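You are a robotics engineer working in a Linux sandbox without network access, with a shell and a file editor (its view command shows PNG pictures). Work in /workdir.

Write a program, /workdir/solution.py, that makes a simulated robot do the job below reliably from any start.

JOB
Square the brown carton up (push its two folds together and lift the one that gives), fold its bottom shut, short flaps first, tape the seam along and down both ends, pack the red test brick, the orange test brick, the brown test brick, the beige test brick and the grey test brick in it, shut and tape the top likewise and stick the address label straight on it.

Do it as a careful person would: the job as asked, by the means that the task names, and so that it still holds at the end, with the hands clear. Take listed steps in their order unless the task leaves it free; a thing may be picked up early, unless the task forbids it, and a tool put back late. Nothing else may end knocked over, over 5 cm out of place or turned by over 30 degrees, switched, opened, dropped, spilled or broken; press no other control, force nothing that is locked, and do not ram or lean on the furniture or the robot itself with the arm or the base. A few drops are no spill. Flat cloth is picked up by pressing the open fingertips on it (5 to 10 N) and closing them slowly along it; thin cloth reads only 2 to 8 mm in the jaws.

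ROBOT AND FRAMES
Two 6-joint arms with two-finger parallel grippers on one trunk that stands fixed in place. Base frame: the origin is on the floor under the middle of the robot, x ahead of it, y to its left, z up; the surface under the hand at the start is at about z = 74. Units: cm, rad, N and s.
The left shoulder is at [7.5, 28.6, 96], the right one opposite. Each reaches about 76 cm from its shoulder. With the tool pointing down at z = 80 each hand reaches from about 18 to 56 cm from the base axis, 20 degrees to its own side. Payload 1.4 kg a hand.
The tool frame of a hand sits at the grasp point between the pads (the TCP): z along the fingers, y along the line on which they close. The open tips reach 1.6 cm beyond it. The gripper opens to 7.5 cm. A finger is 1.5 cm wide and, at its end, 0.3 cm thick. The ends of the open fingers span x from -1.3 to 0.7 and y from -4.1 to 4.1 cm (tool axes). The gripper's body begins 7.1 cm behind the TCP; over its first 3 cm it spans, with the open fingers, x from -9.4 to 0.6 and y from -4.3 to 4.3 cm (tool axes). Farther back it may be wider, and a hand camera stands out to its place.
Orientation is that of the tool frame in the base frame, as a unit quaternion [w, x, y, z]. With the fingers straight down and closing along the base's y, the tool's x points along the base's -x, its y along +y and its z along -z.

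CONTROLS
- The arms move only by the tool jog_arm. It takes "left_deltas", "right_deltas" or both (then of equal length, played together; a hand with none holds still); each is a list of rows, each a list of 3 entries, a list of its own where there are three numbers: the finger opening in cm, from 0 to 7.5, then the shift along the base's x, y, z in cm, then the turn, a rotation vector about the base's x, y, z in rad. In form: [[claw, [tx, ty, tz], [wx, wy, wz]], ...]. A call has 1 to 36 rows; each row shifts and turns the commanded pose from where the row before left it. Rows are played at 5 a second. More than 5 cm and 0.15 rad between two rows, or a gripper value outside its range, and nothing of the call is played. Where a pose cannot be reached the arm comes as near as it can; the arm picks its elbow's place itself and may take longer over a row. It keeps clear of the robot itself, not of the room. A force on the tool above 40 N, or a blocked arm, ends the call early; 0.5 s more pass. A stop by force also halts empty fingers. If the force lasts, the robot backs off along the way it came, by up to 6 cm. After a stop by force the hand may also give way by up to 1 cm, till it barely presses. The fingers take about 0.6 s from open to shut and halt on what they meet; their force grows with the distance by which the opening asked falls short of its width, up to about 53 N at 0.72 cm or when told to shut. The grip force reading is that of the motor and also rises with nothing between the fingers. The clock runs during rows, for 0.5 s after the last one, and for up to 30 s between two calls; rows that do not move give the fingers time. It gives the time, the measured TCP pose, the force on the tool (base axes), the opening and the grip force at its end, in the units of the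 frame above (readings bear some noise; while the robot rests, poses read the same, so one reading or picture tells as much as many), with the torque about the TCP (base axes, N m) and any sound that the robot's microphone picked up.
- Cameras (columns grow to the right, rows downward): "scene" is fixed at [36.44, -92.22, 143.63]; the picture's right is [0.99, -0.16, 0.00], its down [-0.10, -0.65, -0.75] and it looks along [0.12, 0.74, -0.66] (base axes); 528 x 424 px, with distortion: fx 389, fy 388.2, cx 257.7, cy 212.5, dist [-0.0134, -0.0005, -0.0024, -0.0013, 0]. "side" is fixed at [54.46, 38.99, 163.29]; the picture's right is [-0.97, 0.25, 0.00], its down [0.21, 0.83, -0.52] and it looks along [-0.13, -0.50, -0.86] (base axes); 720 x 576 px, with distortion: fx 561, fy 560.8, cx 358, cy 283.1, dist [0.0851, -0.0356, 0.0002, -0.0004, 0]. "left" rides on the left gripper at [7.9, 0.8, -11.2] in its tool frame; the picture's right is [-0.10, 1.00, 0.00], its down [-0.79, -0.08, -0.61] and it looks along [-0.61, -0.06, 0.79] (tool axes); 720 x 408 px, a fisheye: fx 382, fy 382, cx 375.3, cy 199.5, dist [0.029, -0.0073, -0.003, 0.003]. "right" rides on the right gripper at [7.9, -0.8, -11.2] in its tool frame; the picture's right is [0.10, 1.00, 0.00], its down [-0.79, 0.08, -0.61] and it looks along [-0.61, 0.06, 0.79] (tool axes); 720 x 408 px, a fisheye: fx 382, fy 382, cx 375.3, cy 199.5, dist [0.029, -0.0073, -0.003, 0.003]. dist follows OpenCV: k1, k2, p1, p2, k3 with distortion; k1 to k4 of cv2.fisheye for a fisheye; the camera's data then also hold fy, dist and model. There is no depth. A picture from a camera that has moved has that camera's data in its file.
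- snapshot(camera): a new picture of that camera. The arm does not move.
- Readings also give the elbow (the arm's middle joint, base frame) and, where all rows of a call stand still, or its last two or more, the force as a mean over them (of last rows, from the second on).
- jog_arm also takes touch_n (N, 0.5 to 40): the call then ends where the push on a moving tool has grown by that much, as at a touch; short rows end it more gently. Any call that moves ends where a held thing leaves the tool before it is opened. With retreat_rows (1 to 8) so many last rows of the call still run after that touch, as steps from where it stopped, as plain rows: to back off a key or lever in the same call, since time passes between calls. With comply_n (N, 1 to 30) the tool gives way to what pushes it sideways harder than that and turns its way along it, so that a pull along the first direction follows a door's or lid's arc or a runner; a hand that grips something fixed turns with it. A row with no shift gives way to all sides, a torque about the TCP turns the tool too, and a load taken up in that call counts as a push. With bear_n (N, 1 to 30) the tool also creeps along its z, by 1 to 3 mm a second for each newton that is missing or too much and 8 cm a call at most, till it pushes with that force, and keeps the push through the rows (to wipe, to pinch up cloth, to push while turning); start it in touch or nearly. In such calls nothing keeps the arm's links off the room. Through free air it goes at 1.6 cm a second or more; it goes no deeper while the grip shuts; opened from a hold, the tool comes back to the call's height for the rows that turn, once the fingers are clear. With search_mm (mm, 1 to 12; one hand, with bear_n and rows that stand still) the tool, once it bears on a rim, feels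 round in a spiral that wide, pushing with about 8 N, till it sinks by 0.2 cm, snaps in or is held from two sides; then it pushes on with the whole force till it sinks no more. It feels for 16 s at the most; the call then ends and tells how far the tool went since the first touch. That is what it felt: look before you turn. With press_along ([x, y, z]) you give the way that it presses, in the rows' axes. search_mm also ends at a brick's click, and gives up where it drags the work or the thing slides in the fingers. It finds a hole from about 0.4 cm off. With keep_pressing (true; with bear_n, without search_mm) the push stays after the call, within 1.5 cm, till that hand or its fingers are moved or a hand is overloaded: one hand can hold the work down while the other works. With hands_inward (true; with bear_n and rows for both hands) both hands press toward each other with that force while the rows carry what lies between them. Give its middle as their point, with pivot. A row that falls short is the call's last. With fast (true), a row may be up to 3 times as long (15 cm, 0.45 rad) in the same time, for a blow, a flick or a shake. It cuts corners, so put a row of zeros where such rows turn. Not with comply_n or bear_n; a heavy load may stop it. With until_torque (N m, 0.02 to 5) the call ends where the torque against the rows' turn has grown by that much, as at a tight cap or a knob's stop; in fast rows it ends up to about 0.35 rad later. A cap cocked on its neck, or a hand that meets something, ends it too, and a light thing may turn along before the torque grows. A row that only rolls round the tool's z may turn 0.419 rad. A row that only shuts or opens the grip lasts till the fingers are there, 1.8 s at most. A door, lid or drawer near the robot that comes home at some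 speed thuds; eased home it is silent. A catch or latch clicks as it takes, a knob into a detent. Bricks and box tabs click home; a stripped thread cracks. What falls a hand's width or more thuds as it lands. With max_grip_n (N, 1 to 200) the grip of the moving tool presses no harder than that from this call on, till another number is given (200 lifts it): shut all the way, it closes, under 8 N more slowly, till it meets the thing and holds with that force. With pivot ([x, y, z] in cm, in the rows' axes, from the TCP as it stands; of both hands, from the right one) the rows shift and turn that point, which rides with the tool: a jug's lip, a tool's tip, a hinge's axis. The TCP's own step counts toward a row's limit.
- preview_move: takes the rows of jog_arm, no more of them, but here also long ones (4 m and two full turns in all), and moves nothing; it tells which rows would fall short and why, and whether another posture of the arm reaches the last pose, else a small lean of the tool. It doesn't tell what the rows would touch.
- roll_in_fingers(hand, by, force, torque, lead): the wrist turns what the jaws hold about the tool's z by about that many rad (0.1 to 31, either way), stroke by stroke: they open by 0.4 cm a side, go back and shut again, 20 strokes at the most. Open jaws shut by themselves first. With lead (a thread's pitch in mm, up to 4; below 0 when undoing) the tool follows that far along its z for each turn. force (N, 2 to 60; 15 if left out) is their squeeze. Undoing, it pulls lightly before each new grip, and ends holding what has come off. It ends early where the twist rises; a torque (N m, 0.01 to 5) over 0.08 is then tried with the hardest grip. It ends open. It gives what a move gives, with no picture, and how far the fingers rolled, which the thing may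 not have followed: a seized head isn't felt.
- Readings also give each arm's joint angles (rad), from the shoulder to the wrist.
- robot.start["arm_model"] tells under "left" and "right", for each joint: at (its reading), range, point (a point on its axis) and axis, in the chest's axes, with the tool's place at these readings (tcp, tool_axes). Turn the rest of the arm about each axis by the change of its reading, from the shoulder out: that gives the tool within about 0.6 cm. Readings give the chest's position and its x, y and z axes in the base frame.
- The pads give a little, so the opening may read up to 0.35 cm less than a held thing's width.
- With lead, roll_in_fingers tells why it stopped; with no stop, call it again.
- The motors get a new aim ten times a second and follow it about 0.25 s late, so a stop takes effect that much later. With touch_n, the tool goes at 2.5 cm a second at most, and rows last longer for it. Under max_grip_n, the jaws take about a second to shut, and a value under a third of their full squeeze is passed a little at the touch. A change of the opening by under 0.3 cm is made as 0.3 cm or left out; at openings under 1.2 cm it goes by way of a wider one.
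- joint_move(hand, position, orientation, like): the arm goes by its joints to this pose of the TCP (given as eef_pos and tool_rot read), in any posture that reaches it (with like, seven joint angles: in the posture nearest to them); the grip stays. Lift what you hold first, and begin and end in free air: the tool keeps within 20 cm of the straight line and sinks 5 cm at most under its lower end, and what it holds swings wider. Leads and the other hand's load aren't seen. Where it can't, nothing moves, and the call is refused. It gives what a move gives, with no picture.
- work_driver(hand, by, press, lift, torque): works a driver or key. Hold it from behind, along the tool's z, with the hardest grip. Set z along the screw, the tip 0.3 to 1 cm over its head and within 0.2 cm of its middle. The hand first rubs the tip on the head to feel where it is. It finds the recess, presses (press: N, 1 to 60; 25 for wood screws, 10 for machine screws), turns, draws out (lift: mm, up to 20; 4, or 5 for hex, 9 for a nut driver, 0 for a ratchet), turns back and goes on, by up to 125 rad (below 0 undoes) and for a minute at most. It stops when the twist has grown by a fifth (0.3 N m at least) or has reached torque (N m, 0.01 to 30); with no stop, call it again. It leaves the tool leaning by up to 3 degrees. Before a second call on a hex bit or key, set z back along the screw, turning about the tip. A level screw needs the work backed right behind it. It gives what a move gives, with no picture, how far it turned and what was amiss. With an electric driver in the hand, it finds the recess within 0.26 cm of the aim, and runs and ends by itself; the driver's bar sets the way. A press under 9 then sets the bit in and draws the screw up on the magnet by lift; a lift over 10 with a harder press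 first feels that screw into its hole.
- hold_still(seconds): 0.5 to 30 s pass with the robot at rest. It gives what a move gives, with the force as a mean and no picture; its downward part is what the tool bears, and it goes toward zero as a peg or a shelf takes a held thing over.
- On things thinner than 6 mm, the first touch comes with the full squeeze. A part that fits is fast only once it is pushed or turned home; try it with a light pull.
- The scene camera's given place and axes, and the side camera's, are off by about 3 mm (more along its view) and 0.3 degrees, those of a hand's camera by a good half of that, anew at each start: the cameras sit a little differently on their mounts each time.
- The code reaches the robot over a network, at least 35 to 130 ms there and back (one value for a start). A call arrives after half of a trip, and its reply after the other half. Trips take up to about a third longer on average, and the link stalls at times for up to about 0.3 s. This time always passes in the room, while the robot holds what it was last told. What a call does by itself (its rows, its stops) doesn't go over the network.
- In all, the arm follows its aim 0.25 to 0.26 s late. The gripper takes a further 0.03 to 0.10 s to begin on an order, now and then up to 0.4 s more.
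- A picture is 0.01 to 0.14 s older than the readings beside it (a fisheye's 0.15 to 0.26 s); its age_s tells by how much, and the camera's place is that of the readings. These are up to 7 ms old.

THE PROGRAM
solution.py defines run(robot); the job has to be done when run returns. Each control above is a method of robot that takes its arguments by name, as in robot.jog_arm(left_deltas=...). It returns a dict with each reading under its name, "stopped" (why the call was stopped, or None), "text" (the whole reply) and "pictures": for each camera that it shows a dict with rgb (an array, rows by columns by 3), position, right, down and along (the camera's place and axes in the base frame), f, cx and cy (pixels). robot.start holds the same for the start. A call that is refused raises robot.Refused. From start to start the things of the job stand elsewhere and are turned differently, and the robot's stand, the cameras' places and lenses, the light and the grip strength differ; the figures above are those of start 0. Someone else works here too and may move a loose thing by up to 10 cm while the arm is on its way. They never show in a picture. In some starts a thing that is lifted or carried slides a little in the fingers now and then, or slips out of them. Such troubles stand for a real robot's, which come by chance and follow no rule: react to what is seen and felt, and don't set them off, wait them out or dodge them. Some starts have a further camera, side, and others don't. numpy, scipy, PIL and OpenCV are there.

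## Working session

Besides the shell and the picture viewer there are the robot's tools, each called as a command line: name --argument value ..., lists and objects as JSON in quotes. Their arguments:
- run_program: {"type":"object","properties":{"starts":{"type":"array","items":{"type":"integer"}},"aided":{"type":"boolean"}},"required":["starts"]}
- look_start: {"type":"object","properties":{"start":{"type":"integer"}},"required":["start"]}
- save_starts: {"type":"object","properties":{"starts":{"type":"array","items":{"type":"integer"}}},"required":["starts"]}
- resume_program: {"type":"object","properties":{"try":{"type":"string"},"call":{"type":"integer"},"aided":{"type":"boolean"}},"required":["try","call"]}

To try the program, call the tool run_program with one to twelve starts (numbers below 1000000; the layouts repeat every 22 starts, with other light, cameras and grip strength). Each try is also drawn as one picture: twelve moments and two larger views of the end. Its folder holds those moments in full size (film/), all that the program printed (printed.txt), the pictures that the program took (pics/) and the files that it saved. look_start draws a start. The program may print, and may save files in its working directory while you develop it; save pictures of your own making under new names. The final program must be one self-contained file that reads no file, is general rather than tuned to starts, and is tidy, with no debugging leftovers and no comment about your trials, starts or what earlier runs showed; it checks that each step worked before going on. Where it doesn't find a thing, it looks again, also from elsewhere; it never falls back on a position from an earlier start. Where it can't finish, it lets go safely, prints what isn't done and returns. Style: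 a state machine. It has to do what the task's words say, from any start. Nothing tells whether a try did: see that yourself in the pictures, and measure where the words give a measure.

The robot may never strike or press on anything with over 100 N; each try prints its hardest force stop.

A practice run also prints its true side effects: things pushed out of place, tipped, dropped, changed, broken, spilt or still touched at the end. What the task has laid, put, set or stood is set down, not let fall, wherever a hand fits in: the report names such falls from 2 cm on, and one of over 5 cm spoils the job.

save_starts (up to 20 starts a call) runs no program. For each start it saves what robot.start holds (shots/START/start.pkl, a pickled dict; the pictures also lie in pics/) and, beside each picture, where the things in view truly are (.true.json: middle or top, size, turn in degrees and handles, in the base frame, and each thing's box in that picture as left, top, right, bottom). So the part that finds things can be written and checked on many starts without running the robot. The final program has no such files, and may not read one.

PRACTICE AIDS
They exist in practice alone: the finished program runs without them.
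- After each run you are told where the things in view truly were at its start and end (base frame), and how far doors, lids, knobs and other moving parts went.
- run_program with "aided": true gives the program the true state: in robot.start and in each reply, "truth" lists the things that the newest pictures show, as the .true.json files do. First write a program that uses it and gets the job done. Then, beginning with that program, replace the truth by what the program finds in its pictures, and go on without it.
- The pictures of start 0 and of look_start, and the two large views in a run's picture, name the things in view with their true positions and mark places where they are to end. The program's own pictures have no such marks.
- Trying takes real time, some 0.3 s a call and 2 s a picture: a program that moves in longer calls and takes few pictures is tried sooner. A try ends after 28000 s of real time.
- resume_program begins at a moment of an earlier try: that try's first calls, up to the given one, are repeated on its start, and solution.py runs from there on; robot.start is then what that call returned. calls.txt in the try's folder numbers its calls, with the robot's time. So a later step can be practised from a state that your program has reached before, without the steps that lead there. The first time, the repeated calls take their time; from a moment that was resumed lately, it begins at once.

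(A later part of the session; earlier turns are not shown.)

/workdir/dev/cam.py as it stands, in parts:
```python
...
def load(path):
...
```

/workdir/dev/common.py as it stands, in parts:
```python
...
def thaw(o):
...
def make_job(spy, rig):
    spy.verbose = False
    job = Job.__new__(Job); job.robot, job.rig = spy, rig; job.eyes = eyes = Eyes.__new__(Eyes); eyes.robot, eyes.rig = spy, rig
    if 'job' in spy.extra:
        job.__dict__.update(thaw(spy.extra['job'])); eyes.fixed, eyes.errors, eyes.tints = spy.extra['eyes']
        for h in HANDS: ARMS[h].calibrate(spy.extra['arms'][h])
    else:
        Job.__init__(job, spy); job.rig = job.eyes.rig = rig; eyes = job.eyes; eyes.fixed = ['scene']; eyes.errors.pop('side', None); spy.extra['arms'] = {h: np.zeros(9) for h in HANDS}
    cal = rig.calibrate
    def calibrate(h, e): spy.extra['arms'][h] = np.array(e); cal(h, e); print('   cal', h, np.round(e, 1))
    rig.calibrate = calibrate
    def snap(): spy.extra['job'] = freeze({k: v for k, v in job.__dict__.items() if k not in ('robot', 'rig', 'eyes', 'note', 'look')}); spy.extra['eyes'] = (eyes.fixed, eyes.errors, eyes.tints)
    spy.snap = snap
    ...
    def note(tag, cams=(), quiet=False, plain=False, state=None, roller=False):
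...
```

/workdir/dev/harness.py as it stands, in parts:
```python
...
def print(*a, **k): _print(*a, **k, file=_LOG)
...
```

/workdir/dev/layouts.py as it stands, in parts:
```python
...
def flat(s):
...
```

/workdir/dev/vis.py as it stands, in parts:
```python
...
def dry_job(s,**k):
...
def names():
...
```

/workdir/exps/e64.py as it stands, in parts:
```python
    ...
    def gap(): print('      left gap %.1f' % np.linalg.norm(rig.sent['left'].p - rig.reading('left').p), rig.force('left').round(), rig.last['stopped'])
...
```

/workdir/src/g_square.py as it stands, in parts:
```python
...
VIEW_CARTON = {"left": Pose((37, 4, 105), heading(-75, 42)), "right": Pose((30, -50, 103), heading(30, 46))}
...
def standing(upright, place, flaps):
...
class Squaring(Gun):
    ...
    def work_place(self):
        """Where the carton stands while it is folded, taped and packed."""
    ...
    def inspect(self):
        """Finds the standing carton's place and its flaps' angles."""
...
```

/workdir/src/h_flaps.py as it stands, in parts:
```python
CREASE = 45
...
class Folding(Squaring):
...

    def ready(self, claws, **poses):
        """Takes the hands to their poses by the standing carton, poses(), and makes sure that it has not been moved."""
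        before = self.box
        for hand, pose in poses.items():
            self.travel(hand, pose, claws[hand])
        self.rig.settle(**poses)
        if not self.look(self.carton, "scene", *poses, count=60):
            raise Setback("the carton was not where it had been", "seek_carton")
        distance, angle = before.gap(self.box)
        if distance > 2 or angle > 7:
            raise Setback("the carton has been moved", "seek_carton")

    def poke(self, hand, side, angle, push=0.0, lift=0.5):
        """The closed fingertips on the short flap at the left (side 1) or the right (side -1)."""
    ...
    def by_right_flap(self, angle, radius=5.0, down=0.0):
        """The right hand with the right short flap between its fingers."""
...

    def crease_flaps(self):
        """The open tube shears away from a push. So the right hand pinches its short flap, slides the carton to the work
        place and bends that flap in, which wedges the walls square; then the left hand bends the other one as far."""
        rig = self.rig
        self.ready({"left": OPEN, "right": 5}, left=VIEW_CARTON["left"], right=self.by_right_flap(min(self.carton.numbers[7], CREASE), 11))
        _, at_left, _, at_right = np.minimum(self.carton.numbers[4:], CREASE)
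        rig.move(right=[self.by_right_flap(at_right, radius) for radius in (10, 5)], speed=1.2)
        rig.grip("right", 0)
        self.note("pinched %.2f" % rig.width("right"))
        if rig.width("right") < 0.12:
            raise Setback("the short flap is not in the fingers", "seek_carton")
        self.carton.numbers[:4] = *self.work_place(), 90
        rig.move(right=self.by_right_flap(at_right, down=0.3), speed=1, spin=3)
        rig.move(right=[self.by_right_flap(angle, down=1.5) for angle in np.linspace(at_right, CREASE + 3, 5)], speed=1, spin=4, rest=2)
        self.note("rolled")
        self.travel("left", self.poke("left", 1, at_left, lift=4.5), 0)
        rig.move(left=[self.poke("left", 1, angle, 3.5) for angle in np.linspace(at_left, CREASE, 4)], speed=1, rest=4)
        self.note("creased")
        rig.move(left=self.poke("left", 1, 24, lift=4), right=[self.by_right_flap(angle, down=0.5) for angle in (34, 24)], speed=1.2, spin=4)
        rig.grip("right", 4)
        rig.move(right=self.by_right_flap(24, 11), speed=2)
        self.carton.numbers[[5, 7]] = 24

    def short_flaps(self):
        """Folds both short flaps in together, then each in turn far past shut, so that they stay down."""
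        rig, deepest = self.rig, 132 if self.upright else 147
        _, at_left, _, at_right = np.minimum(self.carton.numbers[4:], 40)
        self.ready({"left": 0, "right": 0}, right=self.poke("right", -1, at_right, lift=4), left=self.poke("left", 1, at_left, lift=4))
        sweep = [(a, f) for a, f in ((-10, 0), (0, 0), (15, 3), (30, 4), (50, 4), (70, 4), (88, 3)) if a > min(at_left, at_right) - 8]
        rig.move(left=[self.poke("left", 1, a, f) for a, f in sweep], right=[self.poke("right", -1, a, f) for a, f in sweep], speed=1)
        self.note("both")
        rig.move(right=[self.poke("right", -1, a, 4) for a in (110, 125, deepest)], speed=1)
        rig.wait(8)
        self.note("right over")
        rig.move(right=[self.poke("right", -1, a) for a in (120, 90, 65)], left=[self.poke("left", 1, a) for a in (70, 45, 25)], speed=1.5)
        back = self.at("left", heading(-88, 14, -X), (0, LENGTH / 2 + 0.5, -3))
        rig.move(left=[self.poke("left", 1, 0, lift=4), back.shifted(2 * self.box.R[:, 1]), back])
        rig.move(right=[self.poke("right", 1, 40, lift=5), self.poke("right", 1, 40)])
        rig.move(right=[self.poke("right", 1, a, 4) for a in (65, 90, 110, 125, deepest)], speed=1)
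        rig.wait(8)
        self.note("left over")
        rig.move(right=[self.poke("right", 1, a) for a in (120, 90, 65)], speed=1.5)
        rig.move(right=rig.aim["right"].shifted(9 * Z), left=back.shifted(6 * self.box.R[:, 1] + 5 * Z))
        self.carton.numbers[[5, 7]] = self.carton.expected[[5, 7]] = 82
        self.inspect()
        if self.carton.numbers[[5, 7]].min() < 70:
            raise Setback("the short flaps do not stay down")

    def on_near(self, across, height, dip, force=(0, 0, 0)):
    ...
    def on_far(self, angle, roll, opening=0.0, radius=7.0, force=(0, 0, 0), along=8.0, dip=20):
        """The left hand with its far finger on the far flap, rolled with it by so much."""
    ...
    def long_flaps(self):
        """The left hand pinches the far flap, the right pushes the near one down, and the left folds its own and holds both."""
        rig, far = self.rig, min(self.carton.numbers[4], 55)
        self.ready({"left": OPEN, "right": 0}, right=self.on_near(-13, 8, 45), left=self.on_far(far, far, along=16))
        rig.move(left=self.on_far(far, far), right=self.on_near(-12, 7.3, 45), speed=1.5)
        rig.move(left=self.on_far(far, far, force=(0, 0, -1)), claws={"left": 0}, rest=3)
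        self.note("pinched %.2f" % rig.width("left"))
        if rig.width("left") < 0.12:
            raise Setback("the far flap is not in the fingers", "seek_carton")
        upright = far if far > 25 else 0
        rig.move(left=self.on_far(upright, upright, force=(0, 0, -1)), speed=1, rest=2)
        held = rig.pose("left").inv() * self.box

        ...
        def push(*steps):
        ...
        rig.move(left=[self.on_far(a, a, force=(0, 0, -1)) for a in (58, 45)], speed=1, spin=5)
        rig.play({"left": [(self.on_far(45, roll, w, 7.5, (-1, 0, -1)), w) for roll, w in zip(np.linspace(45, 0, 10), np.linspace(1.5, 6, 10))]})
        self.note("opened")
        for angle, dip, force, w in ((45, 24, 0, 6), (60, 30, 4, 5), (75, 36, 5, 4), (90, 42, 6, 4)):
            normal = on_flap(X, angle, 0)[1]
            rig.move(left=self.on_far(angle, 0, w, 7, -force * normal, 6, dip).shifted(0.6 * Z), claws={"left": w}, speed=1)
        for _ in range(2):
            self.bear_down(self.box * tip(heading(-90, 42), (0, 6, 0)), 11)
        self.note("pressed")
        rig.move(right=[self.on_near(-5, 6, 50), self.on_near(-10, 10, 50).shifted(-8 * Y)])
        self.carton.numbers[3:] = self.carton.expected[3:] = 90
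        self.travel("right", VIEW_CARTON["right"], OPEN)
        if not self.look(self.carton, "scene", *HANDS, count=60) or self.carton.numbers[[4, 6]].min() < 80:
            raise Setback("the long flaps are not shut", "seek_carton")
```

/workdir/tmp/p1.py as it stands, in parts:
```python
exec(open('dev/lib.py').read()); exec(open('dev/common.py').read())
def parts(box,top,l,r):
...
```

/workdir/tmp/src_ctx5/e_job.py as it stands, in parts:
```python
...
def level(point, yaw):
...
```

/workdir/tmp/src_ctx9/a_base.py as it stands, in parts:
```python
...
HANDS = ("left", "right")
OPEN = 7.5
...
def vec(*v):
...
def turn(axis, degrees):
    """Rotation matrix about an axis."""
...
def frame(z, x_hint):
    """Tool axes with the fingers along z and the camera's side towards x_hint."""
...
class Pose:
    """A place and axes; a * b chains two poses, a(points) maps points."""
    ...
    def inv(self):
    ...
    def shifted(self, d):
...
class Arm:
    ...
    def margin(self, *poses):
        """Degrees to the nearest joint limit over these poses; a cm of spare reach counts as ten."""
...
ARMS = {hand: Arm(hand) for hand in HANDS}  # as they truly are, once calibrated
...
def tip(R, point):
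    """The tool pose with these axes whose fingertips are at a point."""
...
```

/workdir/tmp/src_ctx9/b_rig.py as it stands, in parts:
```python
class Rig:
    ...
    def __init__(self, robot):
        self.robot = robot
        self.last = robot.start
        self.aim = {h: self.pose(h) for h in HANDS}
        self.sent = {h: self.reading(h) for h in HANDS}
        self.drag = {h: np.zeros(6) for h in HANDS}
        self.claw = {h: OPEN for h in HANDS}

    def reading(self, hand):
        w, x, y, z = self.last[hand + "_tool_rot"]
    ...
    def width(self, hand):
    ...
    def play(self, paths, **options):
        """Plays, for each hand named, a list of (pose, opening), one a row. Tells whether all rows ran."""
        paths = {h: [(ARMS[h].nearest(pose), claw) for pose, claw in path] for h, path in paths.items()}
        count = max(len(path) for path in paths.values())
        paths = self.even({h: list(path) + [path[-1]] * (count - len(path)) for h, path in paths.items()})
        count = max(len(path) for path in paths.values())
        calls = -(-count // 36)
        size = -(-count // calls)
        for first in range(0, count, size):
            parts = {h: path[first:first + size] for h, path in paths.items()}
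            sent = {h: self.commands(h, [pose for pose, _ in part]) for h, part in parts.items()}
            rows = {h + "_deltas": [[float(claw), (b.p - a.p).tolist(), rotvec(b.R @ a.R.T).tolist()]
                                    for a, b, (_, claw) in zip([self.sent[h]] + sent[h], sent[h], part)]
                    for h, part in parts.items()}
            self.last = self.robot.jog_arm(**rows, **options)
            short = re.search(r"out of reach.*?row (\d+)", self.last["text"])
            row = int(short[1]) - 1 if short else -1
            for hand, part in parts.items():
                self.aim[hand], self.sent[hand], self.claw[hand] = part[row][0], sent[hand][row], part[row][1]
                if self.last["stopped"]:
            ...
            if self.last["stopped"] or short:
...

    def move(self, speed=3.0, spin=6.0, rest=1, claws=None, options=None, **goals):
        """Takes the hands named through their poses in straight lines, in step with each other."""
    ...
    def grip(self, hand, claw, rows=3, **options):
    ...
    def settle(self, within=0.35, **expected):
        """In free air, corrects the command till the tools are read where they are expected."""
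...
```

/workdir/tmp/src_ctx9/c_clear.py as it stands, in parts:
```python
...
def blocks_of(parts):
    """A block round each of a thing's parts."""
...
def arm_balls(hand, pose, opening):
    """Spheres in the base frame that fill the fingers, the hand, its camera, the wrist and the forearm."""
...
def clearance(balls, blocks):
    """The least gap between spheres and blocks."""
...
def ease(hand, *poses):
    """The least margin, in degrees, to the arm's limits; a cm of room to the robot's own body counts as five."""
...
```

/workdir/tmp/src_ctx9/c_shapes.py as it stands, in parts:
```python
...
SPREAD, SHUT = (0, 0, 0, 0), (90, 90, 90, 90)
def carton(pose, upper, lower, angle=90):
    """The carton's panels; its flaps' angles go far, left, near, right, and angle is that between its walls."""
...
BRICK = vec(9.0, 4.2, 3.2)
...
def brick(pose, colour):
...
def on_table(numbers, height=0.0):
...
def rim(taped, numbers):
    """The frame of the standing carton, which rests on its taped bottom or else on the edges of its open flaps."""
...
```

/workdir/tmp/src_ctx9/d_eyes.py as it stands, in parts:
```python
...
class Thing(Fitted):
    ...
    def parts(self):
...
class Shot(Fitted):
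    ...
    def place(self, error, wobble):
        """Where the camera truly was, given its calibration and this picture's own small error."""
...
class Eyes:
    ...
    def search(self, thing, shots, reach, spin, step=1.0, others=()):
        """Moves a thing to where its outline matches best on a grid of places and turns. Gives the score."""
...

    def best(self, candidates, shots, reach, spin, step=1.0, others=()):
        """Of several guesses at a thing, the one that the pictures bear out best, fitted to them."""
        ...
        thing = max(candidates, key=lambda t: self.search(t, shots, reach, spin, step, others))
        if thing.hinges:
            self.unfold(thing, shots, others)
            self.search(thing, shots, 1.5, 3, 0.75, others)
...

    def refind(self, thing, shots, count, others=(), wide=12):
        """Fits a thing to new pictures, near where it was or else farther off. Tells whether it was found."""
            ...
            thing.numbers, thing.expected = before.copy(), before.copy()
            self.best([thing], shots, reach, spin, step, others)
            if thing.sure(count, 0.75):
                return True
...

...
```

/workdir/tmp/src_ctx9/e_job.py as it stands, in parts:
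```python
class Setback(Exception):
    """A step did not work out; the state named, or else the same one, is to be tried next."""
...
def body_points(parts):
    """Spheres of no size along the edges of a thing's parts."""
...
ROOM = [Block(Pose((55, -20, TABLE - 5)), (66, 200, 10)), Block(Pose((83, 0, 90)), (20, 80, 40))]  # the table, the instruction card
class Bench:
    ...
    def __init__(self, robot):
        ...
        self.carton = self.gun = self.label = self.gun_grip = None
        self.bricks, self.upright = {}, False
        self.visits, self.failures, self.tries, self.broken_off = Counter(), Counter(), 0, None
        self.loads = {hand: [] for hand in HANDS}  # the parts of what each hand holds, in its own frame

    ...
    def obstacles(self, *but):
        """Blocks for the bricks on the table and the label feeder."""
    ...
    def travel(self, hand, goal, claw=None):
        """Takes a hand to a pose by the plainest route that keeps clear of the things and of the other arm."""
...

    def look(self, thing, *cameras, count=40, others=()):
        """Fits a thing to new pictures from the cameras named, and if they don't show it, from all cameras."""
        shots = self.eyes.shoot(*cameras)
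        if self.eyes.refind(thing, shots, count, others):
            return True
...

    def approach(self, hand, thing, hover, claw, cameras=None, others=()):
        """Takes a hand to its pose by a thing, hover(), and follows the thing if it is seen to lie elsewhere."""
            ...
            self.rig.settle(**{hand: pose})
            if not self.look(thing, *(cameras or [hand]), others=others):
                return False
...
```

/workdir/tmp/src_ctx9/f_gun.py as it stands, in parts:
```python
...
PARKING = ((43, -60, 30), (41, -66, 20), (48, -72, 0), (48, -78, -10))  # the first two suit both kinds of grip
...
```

```bash
cd /workdir && cp -r src tmp/src_ctx12 && python3 - <<'E'
import re
def sub(path, a, b, n=1):
    s=open(path).read(); assert s.count(a)>=1, (path,a); open(path,'w').write(s.replace(a,b) if n==0 else s.replace(a,b,n))
sub('src/b_rig.py','''        self.claw = {h: OPEN for h in HANDS}
''','''        self.claw = {h: OPEN for h in HANDS}
        self.heard = Counter()
''')
sub('src/b_rig.py','''            short = re.search(''','''            self.heard.update(re.findall(r"\\w+", self.last.get("heard") or ""))
            short = re.search(''')
sub('src/h_flaps.py','''    def ready(self, claws, **poses):
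        """Takes the hands to their poses by the standing carton, poses(), and makes sure that it has not been moved."""
        before = self.box
        for hand, pose in poses.items():
            self.travel(hand, pose, claws[hand])
        self.rig.settle(**poses)
        if not self.look(self.carton, "scene", *poses, count=60):
            raise Setback("the carton was not where it had been", "seek_carton")
        distance, angle = before.gap(self.box)
        if distance > 2 or angle > 7:
            raise Setback("the carton has been moved", "seek_carton")
''','''    def ready(self, claws, hover):
        """Takes the hands to their poses by the standing carton, hover(), and follows it if it is seen to stand elsewhere."""
        for _ in range(3):
            before, poses = self.box, hover()
            for hand, pose in poses.items():
                self.travel(hand, pose, claws[hand])
            self.rig.settle(**poses)
            if not self.look(self.carton, "scene", *poses, count=60, unfold=False):
                break
            distance, angle = before.gap(self.box)
            if distance < 2 and angle < 7:
                return
        raise Setback("the carton was not where it had been", "seek_carton")

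    def astray(self, distance=4.5, angle=11):
        """Whether the carton stands too far from the work place."""
        return np.greater(on_table(self.carton.numbers).gap(on_table(self.work_place())), (distance, angle)).any()
''')
sub('src/h_flaps.py','''    def crease_flaps(self):
        """The open tube shears away from a push. So the right hand pinches its short flap, slides the carton to the work
        place and bends that flap in, which wedges the walls square; then the left hand bends the other one as far."""
        rig = self.rig
        self.ready({"left": OPEN, "right": 5}, left=VIEW_CARTON["left"], right=self.by_right_flap(min(self.carton.numbers[7], CREASE), 11))
        _, at_left, _, at_right = np.minimum(self.carton.numbers[4:], CREASE)
        rig.move(right=[self.by_right_flap(at_right, radius) for radius in (10, 5)], speed=1.2)
        rig.grip("right", 0)
        self.note("pinched %.2f" % rig.width("right"))
        if rig.width("right") < 0.12:
            raise Setback("the short flap is not in the fingers", "seek_carton")
        self.carton.numbers[:4] = *self.work_place(), 90
        rig.move(right=self.by_right_flap(at_right, down=0.3), speed=1, spin=3)
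''','''    def draw_to_work_place(self):
        """Pinches the right short flap and slides the carton by it. Gives that flap's angle."""
        rig, angle = self.rig, min(self.carton.numbers[7], CREASE)
        self.ready({"left": OPEN, "right": 5}, lambda: {"left": VIEW_CARTON["left"], "right": self.by_right_flap(angle, 11)})
        rig.move(right=[self.by_right_flap(angle, radius) for radius in (10, 5)], speed=1.2)
        rig.grip("right", 0)
        self.note("pinched %.2f" % rig.width("right"))
        if rig.width("right") < 0.12:
            raise Setback("the short flap is not in the fingers", "seek_carton")
        self.carton.numbers[:4] = *self.work_place(), 90
        rig.move(right=self.by_right_flap(angle, down=0.3), speed=1, spin=3)
        return angle

    def shift_carton(self):
        """Brings the open carton back to the work place."""
        angle = self.draw_to_work_place()
        self.rig.grip("right", 4)
        self.rig.move(right=self.by_right_flap(angle, 11), speed=2)
        self.inspect()
        return self.broken_off

    def crease_flaps(self):
        """The open tube shears away from a push. So the right hand bends its short flap in while pinching it, which
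        wedges the walls square; then the left hand bends the other one as far."""
        rig, at_right, at_left = self.rig, self.draw_to_work_place(), min(self.carton.numbers[5], CREASE)
''')
sub('src/h_flaps.py','''        self.ready({"left": 0, "right": 0}, right=self.poke("right", -1, at_right, lift=4), left=self.poke("left", 1, at_left, lift=4))
''','''        self.ready({"left": 0, "right": 0}, lambda: {"right": self.poke("right", -1, at_right, lift=4), "left": self.poke("left", 1, at_left, lift=4)})
        if self.astray() and self.visits["shift_carton"] < 4:
            raise Setback("the carton has been moved", "shift_carton")
''')
sub('src/h_flaps.py','''[[5, 7]].min() < 70''','''[[5, 7]].min() < 45''')
sub('src/h_flaps.py','''        self.ready({"left": OPEN, "right": 0}, right=self.on_near(-13, 8, 45), left=self.on_far(far, far, along=16))
''','''        self.ready({"left": OPEN, "right": 0}, lambda: {"right": self.on_near(-13, 8, 45), "left": self.on_far(far, far, along=16)})
''')
sub('src/h_flaps.py','''        self.note("pressed")
''','''        self.holding = True
        self.note("pressed")
''')
sub('src/h_flaps.py','''count=60) or self.carton.numbers[[4, 6]].min() < 80:''','''count=60, unfold=False) or self.carton.numbers[[4, 6]].min() < 75:''')
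sub('src/e_job.py','''    def look(self, thing, *cameras, count=40, others=()):''','''    def look(self, thing, *cameras, count=40, **options):''')
sub('src/e_job.py','''self.eyes.refind(thing, shots, count, others)''','''self.eyes.refind(thing, shots, count, **options)''',0)
sub('src/e_job.py','''def approach(self, hand, thing, hover, claw, cameras=None, others=()):''','''def approach(self, hand, thing, hover, claw, cameras=None, **options):''')
sub('src/e_job.py','''*(cameras or [hand]), others=others)''','''*(cameras or [hand]), **options)''')
sub('src/e_job.py','''        self.bricks, self.upright = {}, False
''','''        self.bricks, self.packed = {}, {}
        self.upright = self.holding = False  # whether the carton's top is up, and whether the left hand holds its flaps shut
        self.seams = 0
''')
sub('src/d_eyes.py','''    def best(self, candidates, shots, reach, spin, step=1.0, others=()):''','''    def best(self, candidates, shots, reach, spin, step=1.0, others=(), unfold=True):''')
sub('src/d_eyes.py','''        if thing.hinges:
''','''        if thing.hinges and unfold:
''')
sub('src/d_eyes.py','''others=(), wide=12):''','''others=(), wide=12, unfold=True):''')
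sub('src/d_eyes.py','''self.best([thing], shots, reach, spin, step, others)
            if''','''self.best([thing], shots, reach, spin, step, others, unfold)
            if''')
sub('dev/common.py','''        job.__dict__.update(thaw(spy.extra['job']));''','''        job.__dict__.update(packed={}, holding=False, seams=0); job.__dict__.update(thaw(spy.extra['job']));''')
E
cat > src/j_pack.py <<'E'


def brick_grip(side, lean=0.0, offset=0.0, skew=0.0, tilt=0.0):
    """The tool in a brick's frame: the camera towards one end (side), the fingers leaning that way and set off along it.

    skew and tilt turn the jaws out of line with the brick, which comes into line as they close."""
    return level((0, 0, 0), 90 - 90 * side) * tip(turn(Z, skew) @ turn(X, tilt) @ turn(Y, -lean) @ frame(-Z, X), (offset, 0, -0.5))


def brick_at(numbers):
    return on_table(numbers, BRICK[2] / 2)


ROWS = {1: (15, -2.0), -1: (-20, 1.4)}  # the lean and offset of the grip for the left and the right half of the carton
SLOTS = [(1, 5.0, 5.0, 20), (-1, 4.6, 4.6, 20), (1, -0.8, 1.3, 8), (-1, -1.5, -1.5, 6), (1, -4.3, -4.3, -6)]
E
cat > tmp/t34.py <<'E'
exec(open('/workdir/dev/vis.py').read())
exec(open('/workdir/src/j_pack.py').read())
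for s in range(22):
    j,r=dry_job(s); j.upright=True; j.gun.numbers=vec(*PARKING[1]); j.carton=standing(True,j.work_place(),SPREAD); out=[]
    for c,b in j.bricks.items():
        blocks=ROOM[1:]+j.obstacles(c)+blocks_of(j.carton.parts()); P=brick_at(b.numbers); res={}
        for hand in HANDS:
            best=(-99,)
            for side,lean,skew,tilt in itertools.product((1,-1),(0,15,-15,30,-30,45,-45),(0,15,-15,30,-30),(0,12,-12,24,-24)):
                cost=abs(lean)/150+abs(skew)/50+abs(tilt)/40
                if 1-cost<best[0]: continue
                p=P*brick_grip(side,lean,0,skew,tilt); m=ARMS[hand].margin(p,p.shifted(6*Z))
                if m/8-cost<best[0]: continue
                bl=arm_balls(hand,p,6.5); cl=min(clearance(bl,blocks),clearance(bl[bl[:,3]>.7],ROOM[:1])); m=min(m,ease(hand,p))
                v=min(m/8,cl/1.2,1)-cost
                if v>best[0]: best=(v,side,lean,skew,tilt,m,cl)
            res[hand]=best
        h=max(res,key=lambda h:res[h][0])
        if res[h][0]<0.62: out.append('%s %s %.2f l%d s%d t%d m%.0f c%.1f'%(b.numbers.round(),h[0],res[h][0],*res[h][2:]))
    print(s,j.carton.numbers[1],' | '.join(out),flush=True)
E
cat dev/lib.py | head -20; time python3 tmp/t34.py
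```

```text
import sys,pickle,glob,json
sys.path.insert(0,'/workdir/dev')
for _f in sorted(glob.glob('/workdir/src/*.py')): exec(open(_f).read())
np.set_printoptions(precision=2, suppress=True, linewidth=200)
def scatter(x,y,c=None,title='',size=(300,400)):
    H,W=size; im=np.full((H,W,3),255,np.uint8); x=np.array(x); y=np.array(y)
    x0,x1,y0,y1=min(x.min(),0),max(x.max(),0),min(y.min(),0),max(y.max(),0)
    f=lambda a,b:(int(15+(a-x0)/(x1-x0+1e-9)*(W-30)),int(H-15-(b-y0)/(y1-y0+1e-9)*(H-40)))
    cv2.line(im,f(x0,0),f(x1,0),(180,180,180)); cv2.line(im,f(0,y0),f(0,y1),(180,180,180))
    for i in range(len(x)): cv2.circle(im,f(x[i],y[i]),2,(0,0,220) if c is not None and c[i] else (200,0,0),-1)
    cv2.putText(im,'%s x %.1f..%.1f y %.1f..%.1f'%(title,x0,x1,y0,y1),(4,14),0,.45,(0,0,0)); cv2.rectangle(im,(0,0),(W-1,H-1),(0,0,0)); return im
0 -26.0 
1 -26.0 
2 -26.0 
3 -26.0 
4 -26.0 
5 -32.0 [ 55.  -6. -97.] r 0.40 l0 s0 t24 m38 c1.8
6 -26.0 
7 -26.0 
8 -26.0 
9 -26.0 
10 -26.0 [64. 25.  8.] l 0.50 l-30 s0 t12 m49 c2.0
11 -26.0 [69. 20. 49.] l 0.20 l-30 s0 t24 m27 c1.2
12 -26.0 
13 -26.0 [ 67.  24. 167.] l 0.50 l-30 s0 t-12 m11 c1.5
14 -26.0 [68. 26. 84.] l 0.40 l0 s0 t-24 m11 c1.6
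15 -26.0 
16 -26.0 
17 -26.0 
18 -26.0 [ 62.   5. 173.] r -0.11 l-45 s30 t0 m16 c0.9
19 -26.0 
20 -26.0 
21 -26.0 
real	0m14.838s
user	0m14.669s
sys	0m0.079s
```

```bash
cd /workdir && cat > tmp/t35.py <<'E'
exec(open('/workdir/dev/vis.py').read())
Ws=((44.5,-26,28),(44.5,-32,28),(47,-25,20),(42,-24,36))
boxes=[rim(True,W) for W in Ws]; panels=blocks_of(carton(Pose(),SPREAD,SHUT)); panels=[b for i,b in enumerate(panels) if i%3!=2]
N=names()
def ev(row,v,u,h,psi,lean=None,off=None,w=5.3):
    l,o=ROWS[row]; l=l if lean is None else lean; o=o if off is None else off
    B=Pose((v,u,-9.75+1.6+h),turn(Y,-psi)@turn(Z,90)); T=B*brick_grip(1,l,o); m=99; c=99; who=''
    for box in boxes:
        p=box*T; m=min(m,ARMS['right'].margin(p))
        b=np.vstack([arm_balls('right',p,w),body_points(brick(box*B,'red')[:1])]); b[:,:3]=box.inv()(b[:,:3])
        d=np.array([k.distance(b[:,:3])-b[:,3] for k in panels]); i,k=np.unravel_index(d.argmin(),d.shape)
        if d.min()<c: c=d.min(); who='%s-%s%s'%(N[k] if k<len(N) else 'brick',['far','left','near','right'][i//2],'WF'[i%2])
    return m,c,who
if __name__=='__main__':
  for row in (1,-1):
    print('row',row)
    for v in (5.5,4.6,1.3,-0.8,-4.3,-5.3):
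        best=max(((min(r[0]/5,r[1]),psi,r) for psi in range(-20,30,4) for r in [ev(row,v,5.3*row,0.3,psi)]))
        print('  v',v,'psi',best[1],'m %.0f c %.1f %s'%best[2], ' at h4.5: m %.0f c %.1f %s'%ev(row,v,5.3*row,4.5,best[1],w=4.2))
    for h in (8,12,16,20):
        best=max(((min(r[0]/5,r[1]),psi,v,u,r) for psi in range(0,36,6) for v in (-2,0,2,4) for u in (0,2,4,5.3) for r in [ev(row,v,u*row,h,psi)]))
        print('  h',h,'psi %d v %d u %.1f'%best[1:4],'m %.0f c %.1f %s'%best[4])
E
time python3 tmp/t35.py
```

```text
row 1
  v 5.5 psi 24 m 49 c -1.3 wr2-rightF  at h4.5: m 49 c 0.4 brick-farW
  v 4.6 psi 20 m 49 c -1.3 wr2-rightF  at h4.5: m 49 c 1.2 fin-farF
  v 1.3 psi 8 m 44 c -1.3 wr2-rightF  at h4.5: m 37 c 0.9 wr2-rightF
  v -0.8 psi 0 m 36 c -1.3 wr2-rightF  at h4.5: m 29 c 0.3 wr2-rightF
  v -4.3 psi -12 m 26 c -1.1 wr2-rightF  at h4.5: m 19 c -0.7 wr2-rightF
  v -5.3 psi -16 m 23 c -1.0 wr2-rightF  at h4.5: m 16 c -0.9 wr2-rightF
  h 8 psi 24 v 2 u 5.3 m 49 c 2.2 brick-leftW
  h 12 psi 12 v 2 u 4.0 m 25 c 2.6 fin-farF
  h 16 psi 24 v 2 u 4.0 m 31 c 3.5 brick-leftF
  h 20 psi 30 v 2 u 2.0 m 27 c 4.9 brick-farF
row -1
  v 5.5 psi 28 m 43 c 0.1 fin-farW  at h4.5: m 43 c 0.4 brick-farW
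  v 4.6 psi 28 m 43 c 1.0 wr0-nearF  at h4.5: m 43 c 1.1 cam-leftF
  v 1.3 psi 12 m 45 c 1.1 cam-leftF  at h4.5: m 45 c 1.1 cam-leftF
  v -0.8 psi 4 m 45 c 1.1 cam-leftF  at h4.5: m 45 c 1.1 cam-leftF
  v -4.3 psi -8 m 44 c -0.0 fin-nearF  at h4.5: m 36 c 0.5 fin-nearF
  v -5.3 psi -12 m 39 c -0.4 fin-nearF  at h4.5: m 32 c 0.1 fin-nearF
  h 8 psi 0 v 0 u 5.3 m 35 c 1.3 cam-leftF
  h 12 psi 0 v 0 u 4.0 m 27 c 3.4 cam-leftF
  h 16 psi 6 v 0 u 2.0 m 27 c 4.6 fin-nearF
  h 20 psi 18 v 0 u 0.0 m 36 c 5.9 fin-nearF
real	0m4.571s
user	0m4.717s
sys	0m0.036s
```

```bash
cd /workdir && cat > tmp/t36.py <<'E'
__name__='x'; exec(open('/workdir/tmp/t35.py').read())
for row,leans in ((1,(0,4,8,12,16)),(-1,(-24,-20,-16,-12,-8))):
  for lean in leans:
    out=[]
    for off in (1.4,2.2,3.0):
        rs=[max((ev(row,v,5.2*row,0.0,psi,lean,-off*row)[1:] for psi in ps)) for v,ps in ((4.8,(18,24)),(0,(0,6)),(-4.3,(-6,-12)))]
        out.append('off %.1f: '%off+' '.join('%.1f %s'%r for r in rs))
    print(row,lean,' | '.join(out))
E
time python3 tmp/t36.py; python3 - <<'E'
import json,glob
print([t for t in json.load(open('/workdir/shots/0/pics/000_scene.true.json'))['things'] if 'brick' in t['name']][0])
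E
```

```text
1 0 off 1.4: -2.0 cam-leftF -2.0 cam-leftF -2.0 cam-leftF | off 2.2: -1.6 cam-leftF -1.6 cam-leftF -1.6 cam-leftF | off 3.0: -0.8 cam-leftF -0.8 cam-leftF -0.8 cam-leftF
1 4 off 1.4: -1.4 cam-leftF -1.4 cam-leftF -1.4 cam-leftF | off 2.2: -0.6 cam-leftF -0.6 cam-leftF -0.6 cam-leftF | off 3.0: 0.2 cam-leftF 0.2 cam-leftF -0.3 fin-nearW
1 8 off 1.4: -0.4 cam-leftF -0.4 cam-leftF -0.4 fin-nearW | off 2.2: 0.4 cam-leftF 0.2 wr2-farF -0.4 fin-nearW | off 3.0: -0.1 wr2-rightF -0.3 wr2-rightF -0.4 fin-nearW
1 12 off 1.4: 0.2 wr2-rightF 0.1 wr2-rightF -0.5 wr2-farF | off 2.2: -0.7 wr2-rightF -0.8 wr2-rightF -0.5 wr2-rightF | off 3.0: -1.5 wr2-rightF -1.5 wr2-farF -1.4 wr2-rightF
1 16 off 1.4: -1.1 wr2-rightF -1.1 wr2-rightF -0.8 wr2-rightF | off 2.2: -1.9 wr2-rightF -1.8 wr2-rightF -1.7 wr2-rightF | off 3.0: -2.8 wr2-rightF -2.7 wr2-rightF -2.6 wr2-rightF
-1 -24 off 1.4: 0.4 cam-leftF 0.4 cam-leftF -0.3 fin-nearW | off 2.2: -0.4 cam-leftW -0.4 cam-leftF -0.4 cam-leftF | off 3.0: -1.2 cam-leftW -1.2 cam-leftF -1.2 cam-leftF
-1 -20 off 1.4: 0.8 fin-farW 1.0 cam-leftF -0.3 fin-nearW | off 2.2: 0.2 cam-leftF 0.2 cam-leftF -0.3 fin-nearW | off 3.0: -0.6 cam-leftF -0.6 cam-leftF -0.6 cam-leftF
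-1 -16 off 1.4: 0.8 fin-farW 1.4 wr2-farF -0.3 fin-nearF | off 2.2: 0.8 fin-farW 1.0 cam-leftF -0.3 fin-nearF | off 3.0: 0.2 cam-leftF 0.2 cam-leftF -0.3 fin-nearF
-1 -12 off 1.4: 0.8 fin-rightW 0.8 fin-rightF -0.3 fin-nearF | off 2.2: 0.8 fin-farW 1.3 wr2-farF -0.3 fin-nearF | off 3.0: 0.8 fin-farW 0.9 cam-leftF -0.3 fin-nearF
-1 -8 off 1.4: 0.1 fin-rightF 0.1 fin-rightF -0.6 wr2-rightF | off 2.2: 0.8 fin-farW 0.9 fin-rightF -0.3 fin-nearF | off 3.0: 0.8 fin-farW 1.2 wr2-farF -0.3 fin-nearF
{'name': 'test brick', 'centre': [32.8, -7.7, 75.6], 'size': [9.0, 4.2, 3.2], 'yaw': -122.0, 'tilt': 0, 'foot_top_z': [74.0, 77.2], 'box': [180, 183, 211, 215]}
real	0m1.115s
user	0m1.212s
sys	0m0.084s
```

```bash
cd /workdir && cat exps/e41.py; cat runs/043*/log.txt | cut -c1-220; ls runs/043*/pics | head -30; sed -n 1,40p exps/e38.py; cat exps/e39.py
```

```text
def experiment(spy, rig):
    spy.verbose=True; L=ARMS['left']
    def P(x,z,el=15,y=13): return tip(aim(0,el,-Y),(x,y,z))
    def log(tag,cams=('left',)):
        seen=report(spy,'',cams); print(tag,{k:v for k,v in seen.get('address label',{}).items() if k not in('box','name')})
    print(L.margin(P(54.6,81.5),P(46,81.5)))
    rig.move(left=[P(46,92),P(48,81.8)],claws={'left':3}); log('ready')
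    rig.move(left=P(54.3,81.5),speed=1); log('in',['left','scene'])
    rig.grip('left',0); log('pinched')
    rig.move(left=P(52,82),speed=.5,rest=2); log('pull 2',['left','scene'])
    rig.move(left=P(46,83),speed=.7,rest=2); log('pull 8',['left','scene'])
    rig.move(left=P(42,90),speed=1,rest=2); log('off',['left','scene'])
-6.028071036285837
#238 t608 jog l p[46.6 12.8 82.4] F[-2.  1.  5.] w3.00 stops so far: 2, the hardest at 40 N
   TRUE  ktf 1; kw 92; ftf 1; ltf -0; lw 88; rtf 0; rw 88; carton [49.2, -25.5, 79.2] yaw -72.0 tilt 90
ready {'centre': [58.5, 13.0, 81.5], 'size': [7.6, 11.4, 0.0], 'yaw': -90.0, 'tilt': 0, 'foot_top_z': [81.4, 81.6]}
#240 t610 jog l p[52.9 12.8 82.1] F[-2. -0.  4.] w3.00 stops so far: 2, the hardest at 40 N
   TRUE  ktf 1; kw 92; ftf 1; ltf -0; lw 88; rtf 0; rw 88; carton [49.2, -25.5, 79.2] yaw -72.0 tilt 90
in {'centre': [58.5, 13.0, 81.5], 'size': [7.6, 11.4, 0.0], 'yaw': -90.0, 'tilt': 0, 'foot_top_z': [81.4, 81.6]}
#243 t612 jog l p[53.  12.9 82.5] F[-4.  1.  3.] w0.02 stops so far: 2, the hardest at 40 N
   TRUE  ktf 1; kw 92; ftf 1; ltf -0; lw 88; rtf 0; rw 88; carton [49.2, -25.5, 79.2] yaw -72.0 tilt 90
pinched {'centre': [58.6, 13.0, 82.0], 'size': [7.6, 11.4, 0.0], 'yaw': -90.0, 'tilt': 0, 'foot_top_z': [81.5, 82.5]}
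#245 t614 jog l p[50.6 12.8 82.6] F[ 3.  0. -5.] w0.02 stops so far: 2, the hardest at 40 N
   TRUE  ktf 1; kw 92; ftf 1; ltf -0; lw 88; rtf 0; rw 88; carton [49.2, -25.5, 79.2] yaw -72.0 tilt 90
pull 2 {'centre': [56.3, 13.1, 82.0], 'size': [7.6, 11.4, 0.0], 'yaw': -89.0, 'tilt': 2, 'foot_top_z': [81.4, 82.5]}
#248 t618 jog l p[44.7 12.7 83.8] F[ 2.  0. -5.] w0.02 stops so far: 2, the hardest at 40 N
   TRUE  ktf 1; kw 92; ftf 1; ltf -0; lw 88; rtf 0; rw 88; carton [49.2, -25.5, 79.2] yaw -72.0 tilt 90
pull 8 {'centre': [50.4, 13.0, 82.6], 'size': [7.6, 11.4, 0.0], 'yaw': -89.0, 'tilt': 11, 'foot_top_z': [81.5, 83.6]}
#251 t621 jog l p[40.7 12.7 91. ] F[ 3. -1. -6.] w0.02 stops so far: 2, the hardest at 40 N
   TRUE  ktf 1; kw 92; ftf 1; ltf -0; lw 88; rtf 0; rw 88; carton [49.2, -25.5, 79.2] yaw -72.0 tilt 90
off {'centre': [45.8, 12.8, 88.3], 'size': [7.6, 11.4, 0.0], 'yaw': -89.0, 'tilt': 30, 'foot_top_z': [85.8, 90.8]}
294_scene.json
294_scene.png
296_left.json
296_left.png
298_left.json
298_left.png
299_scene.json
299_scene.png
301_left.json
301_left.png
303_left.json
303_left.png
304_scene.json
304_scene.png
306_left.json
306_left.png
307_scene.json
307_scene.png
309_left.json
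309_left.png
310_scene.json
310_scene.png
def experiment(spy, rig):
    spy.verbose=False
    B=Pose(*spy.extra['B']); R=ARMS['right']; L=ARMS['left']
    S=gun_lying((37,-66),50)
    rig.move(left=[rig.aim['left'].shifted(5*Z),Pose((36,5,102),aim(-60,30,-Z))])
    rig.move(right=[rig.aim['right'].shifted(-6*Y),(S*B).shifted([0,0,14])],spin=5)
    rig.move(right=(S*B).shifted([0,0,3]),speed=2); rig.move(right=(S*B).shifted([0,0,.3]),speed=.7,rest=2)
    rig.grip('right',5.5); rig.move(right=rig.aim['right'].shifted(16*Z))
    seen=report(spy,'gun down',['scene','side']); t=seen['brown carton inside']
    box=Pose((*t['top'][:2],74),turn(Z,wrap(t['yaw']+90,180))); print(box.p,t['yaw'])
    def both(v,z,f,off=0,el=30):
        return dict(left=L.lean(box*tip(aim(-65,25,-Z),(v,12.5+off,z)),box.R@vec(0,-f,.6*(f>0))),right=R.lean(box*tip(aim(32,el,-Z),(v,-12.9-off,z)),box.R@vec(0,f,.6*(f>0))))
    def arc(th,pull,f=8,low=.7):
        a=math.radians(34.6+th); r=18.65-low*math.sin(math.radians(2*min(th,90)))
        return both(8.85-pull-r*math.cos(a),r*math.sin(a),f,el=np.interp(th,[0,90],[28,50]))
    b=both(-6.5,10.6,0,3); print({h:round(ARMS[h].margin(b[h],arc(45,6)[h],arc(90,6)[h])) for h in HANDS})
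    rig.move(**{h:[p.shifted(12*Z),p] for h,p in b.items()},claws={'left':0,'right':0}); report(spy,'ready',['scene'])
    rig.move(**both(-6.5,10.6,0),speed=.7); rig.move(**both(-6.5,10.6,8),speed=.7,rest=2); report(spy,'squeezed',['scene'])
    for th,pull in ((10,3),(22,6),(35,6),(50,6),(65,6),(80,6),(90,6)):
        rig.move(**arc(th,pull),speed=1,rest=2); report(spy,'th %d'%th,['scene'] if th in (35,65,90) else [])
    rig.move(**arc(90,6,f=0),speed=.7); 
    rig.move(left=rig.aim['left'].shifted(5*Y+3*Z),right=rig.aim['right'].shifted(-5*Y+3*Z),speed=1.5); seen=report(spy,'lying',['scene','side']); print(seen['brown carton inside'])
def experiment(spy, rig):
    spy.verbose=False; R=ARMS['right']
    rig.move(left=Pose((32,15,102),aim(-30,45,-Z)),right=Pose((30,-40,104),aim(20,40,-Z)))
    c=vec(47.2,-20.1,82.85); u=turn(Z,95)@X; v=np.cross(u,Z)
    P=pinch(c,u,0,0,-15); ins=P.shifted(-1.2*Z); pre=ins.shifted(-5*v)
    rig.move(right=[Pose(pre.p+8*Z,rig.aim['right'].towards(pre,.8).R),pre],claws={'right':7.5})
    rig.move(right=ins,speed=1.5)
    rig.move(right=P.shifted(-.5*Z),speed=.7,claws={'right':0},rest=3); report(spy,'pinched',['scene'])
    uw=turn(Z,110)@X; D=5.4; E=vec(42,-28,74)-8.85*np.cross(uw,Z); E0=vec(*c[:2],74)+D*v
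    for k,ang,bend,dz in ((.2,20,-10,2),(.6,40,-8,2.5),(1,55,-7,2),(1,57,-5,-.5),(1,68,0,-.5),(1,80,3,-.5),(1,90,5,-.5)):
        uu=unit(u+(uw-u)*k); vv=np.cross(uu,Z)
        cc=E0+(E-E0)*k+turn(uu,ang)@(-D*vv+8.85*Z)+dz*Z
        P=pinch(cc,uu,ang,0,bend); print(R.margin(P))
        rig.move(right=P,speed=1.5,rest=2); report(spy,'ang %d'%ang,['scene'] if ang in (57,90) else [])
    rig.move(right=rig.aim['right'],claws={'right':5},speed=.7,rest=3); report(spy,'open')
    rig.move(right=[rig.aim['right'].shifted(6*Z-X).turned(turn(Y,-15)),Pose((30,-46,110),frame(X-Z,-Z))]); seen=report(spy,'away',['side','scene']); print(seen['brown carton inside'])
```

View /workdir/start0/pics/000_side.png

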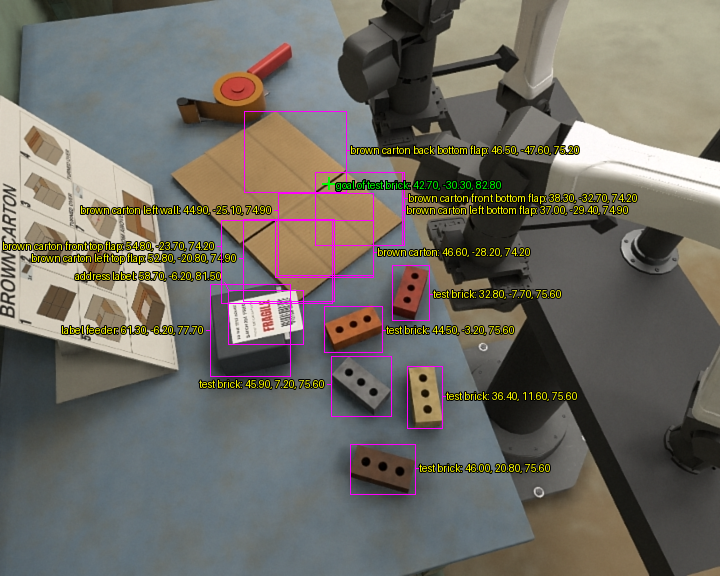

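```bash
cd /workdir && python3 dev/sheet.py runs/043*/pics/296_left.png runs/043*/pics/303_left.png runs/043*/pics/309_left.png runs/043*/pics/310_scene.png -c 2 -w 720; ls tmp/*card* exps | head -5
```

```text
exps:
e0.py
e1.py
e10.py
e11.pyls: cannot access 'tmp/*card*': No such file or directory
```

View /workdir/tmp/s.png

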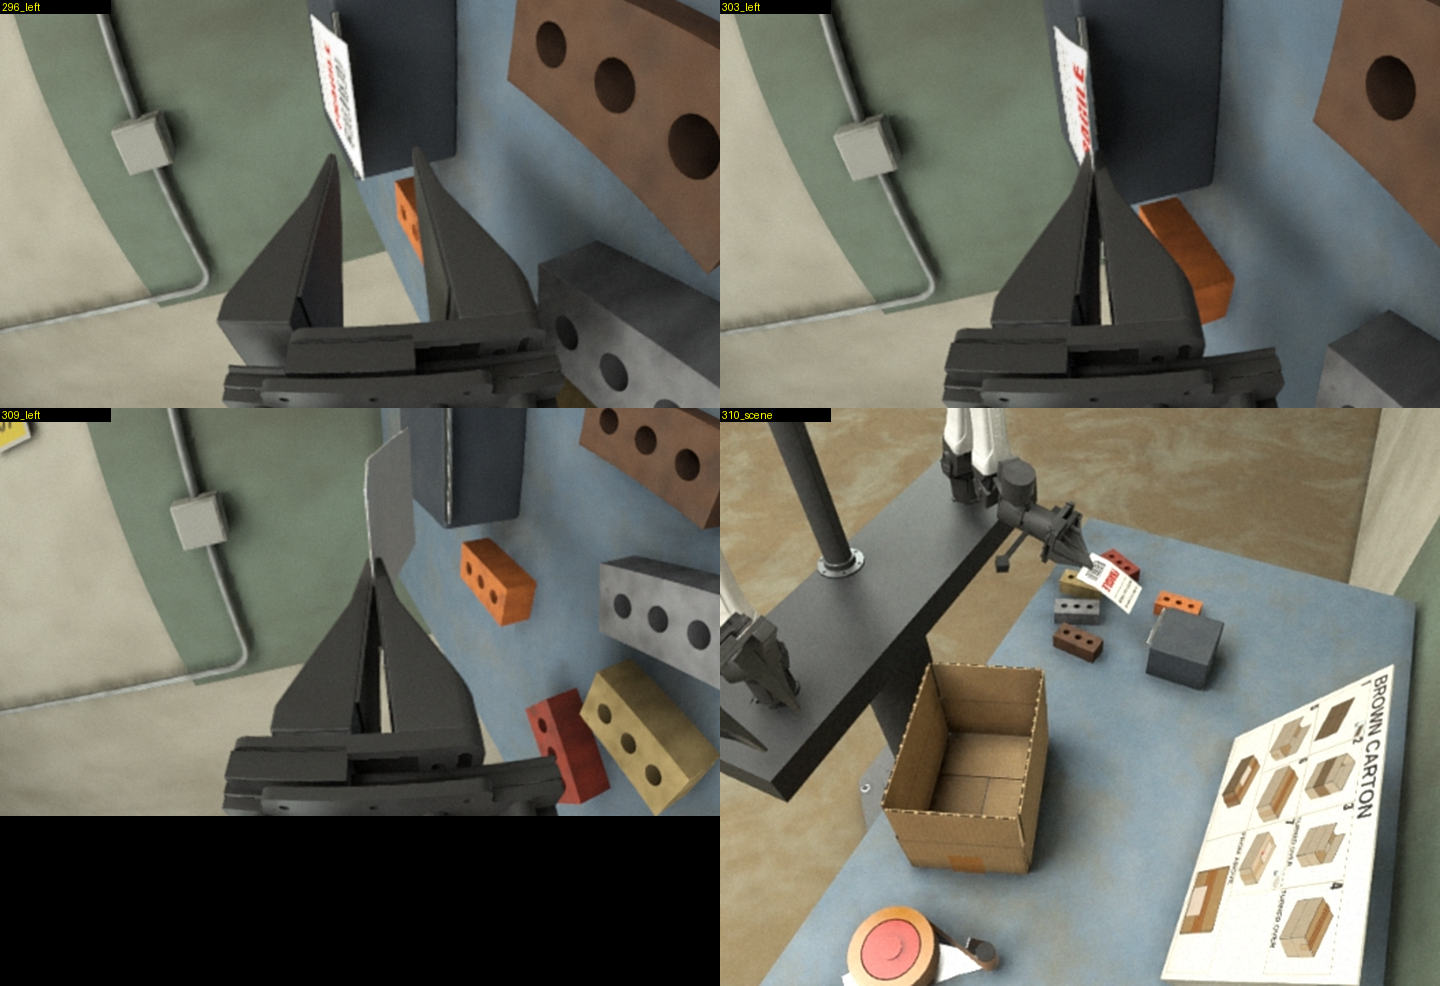

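```bash
cd /workdir && python3 - <<'E'
import cv2,numpy as np,glob
im=cv2.imread(glob.glob('runs/043*/pics/310_scene.png')[0]); s=528/720
src=np.float32([[1235-720,736-408],[1394-720,665-408],[1358-720,990-408],[1161-720,979-408]])*s
dst=np.float32([[0,600],[0,0],[900,0],[900,600]])
a=cv2.warpPerspective(im,cv2.getPerspectiveTransform(src,dst),(900,600),flags=cv2.INTER_CUBIC)
cv2.imwrite('tmp/s.png',a)
E
ls tmp/*.png | head -30
```

```text
tmp/ortho.png
tmp/s.png
tmp/s2.png
tmp/scene_a.png
tmp/scene_b.png
tmp/side_a.png
tmp/side_b.png
```

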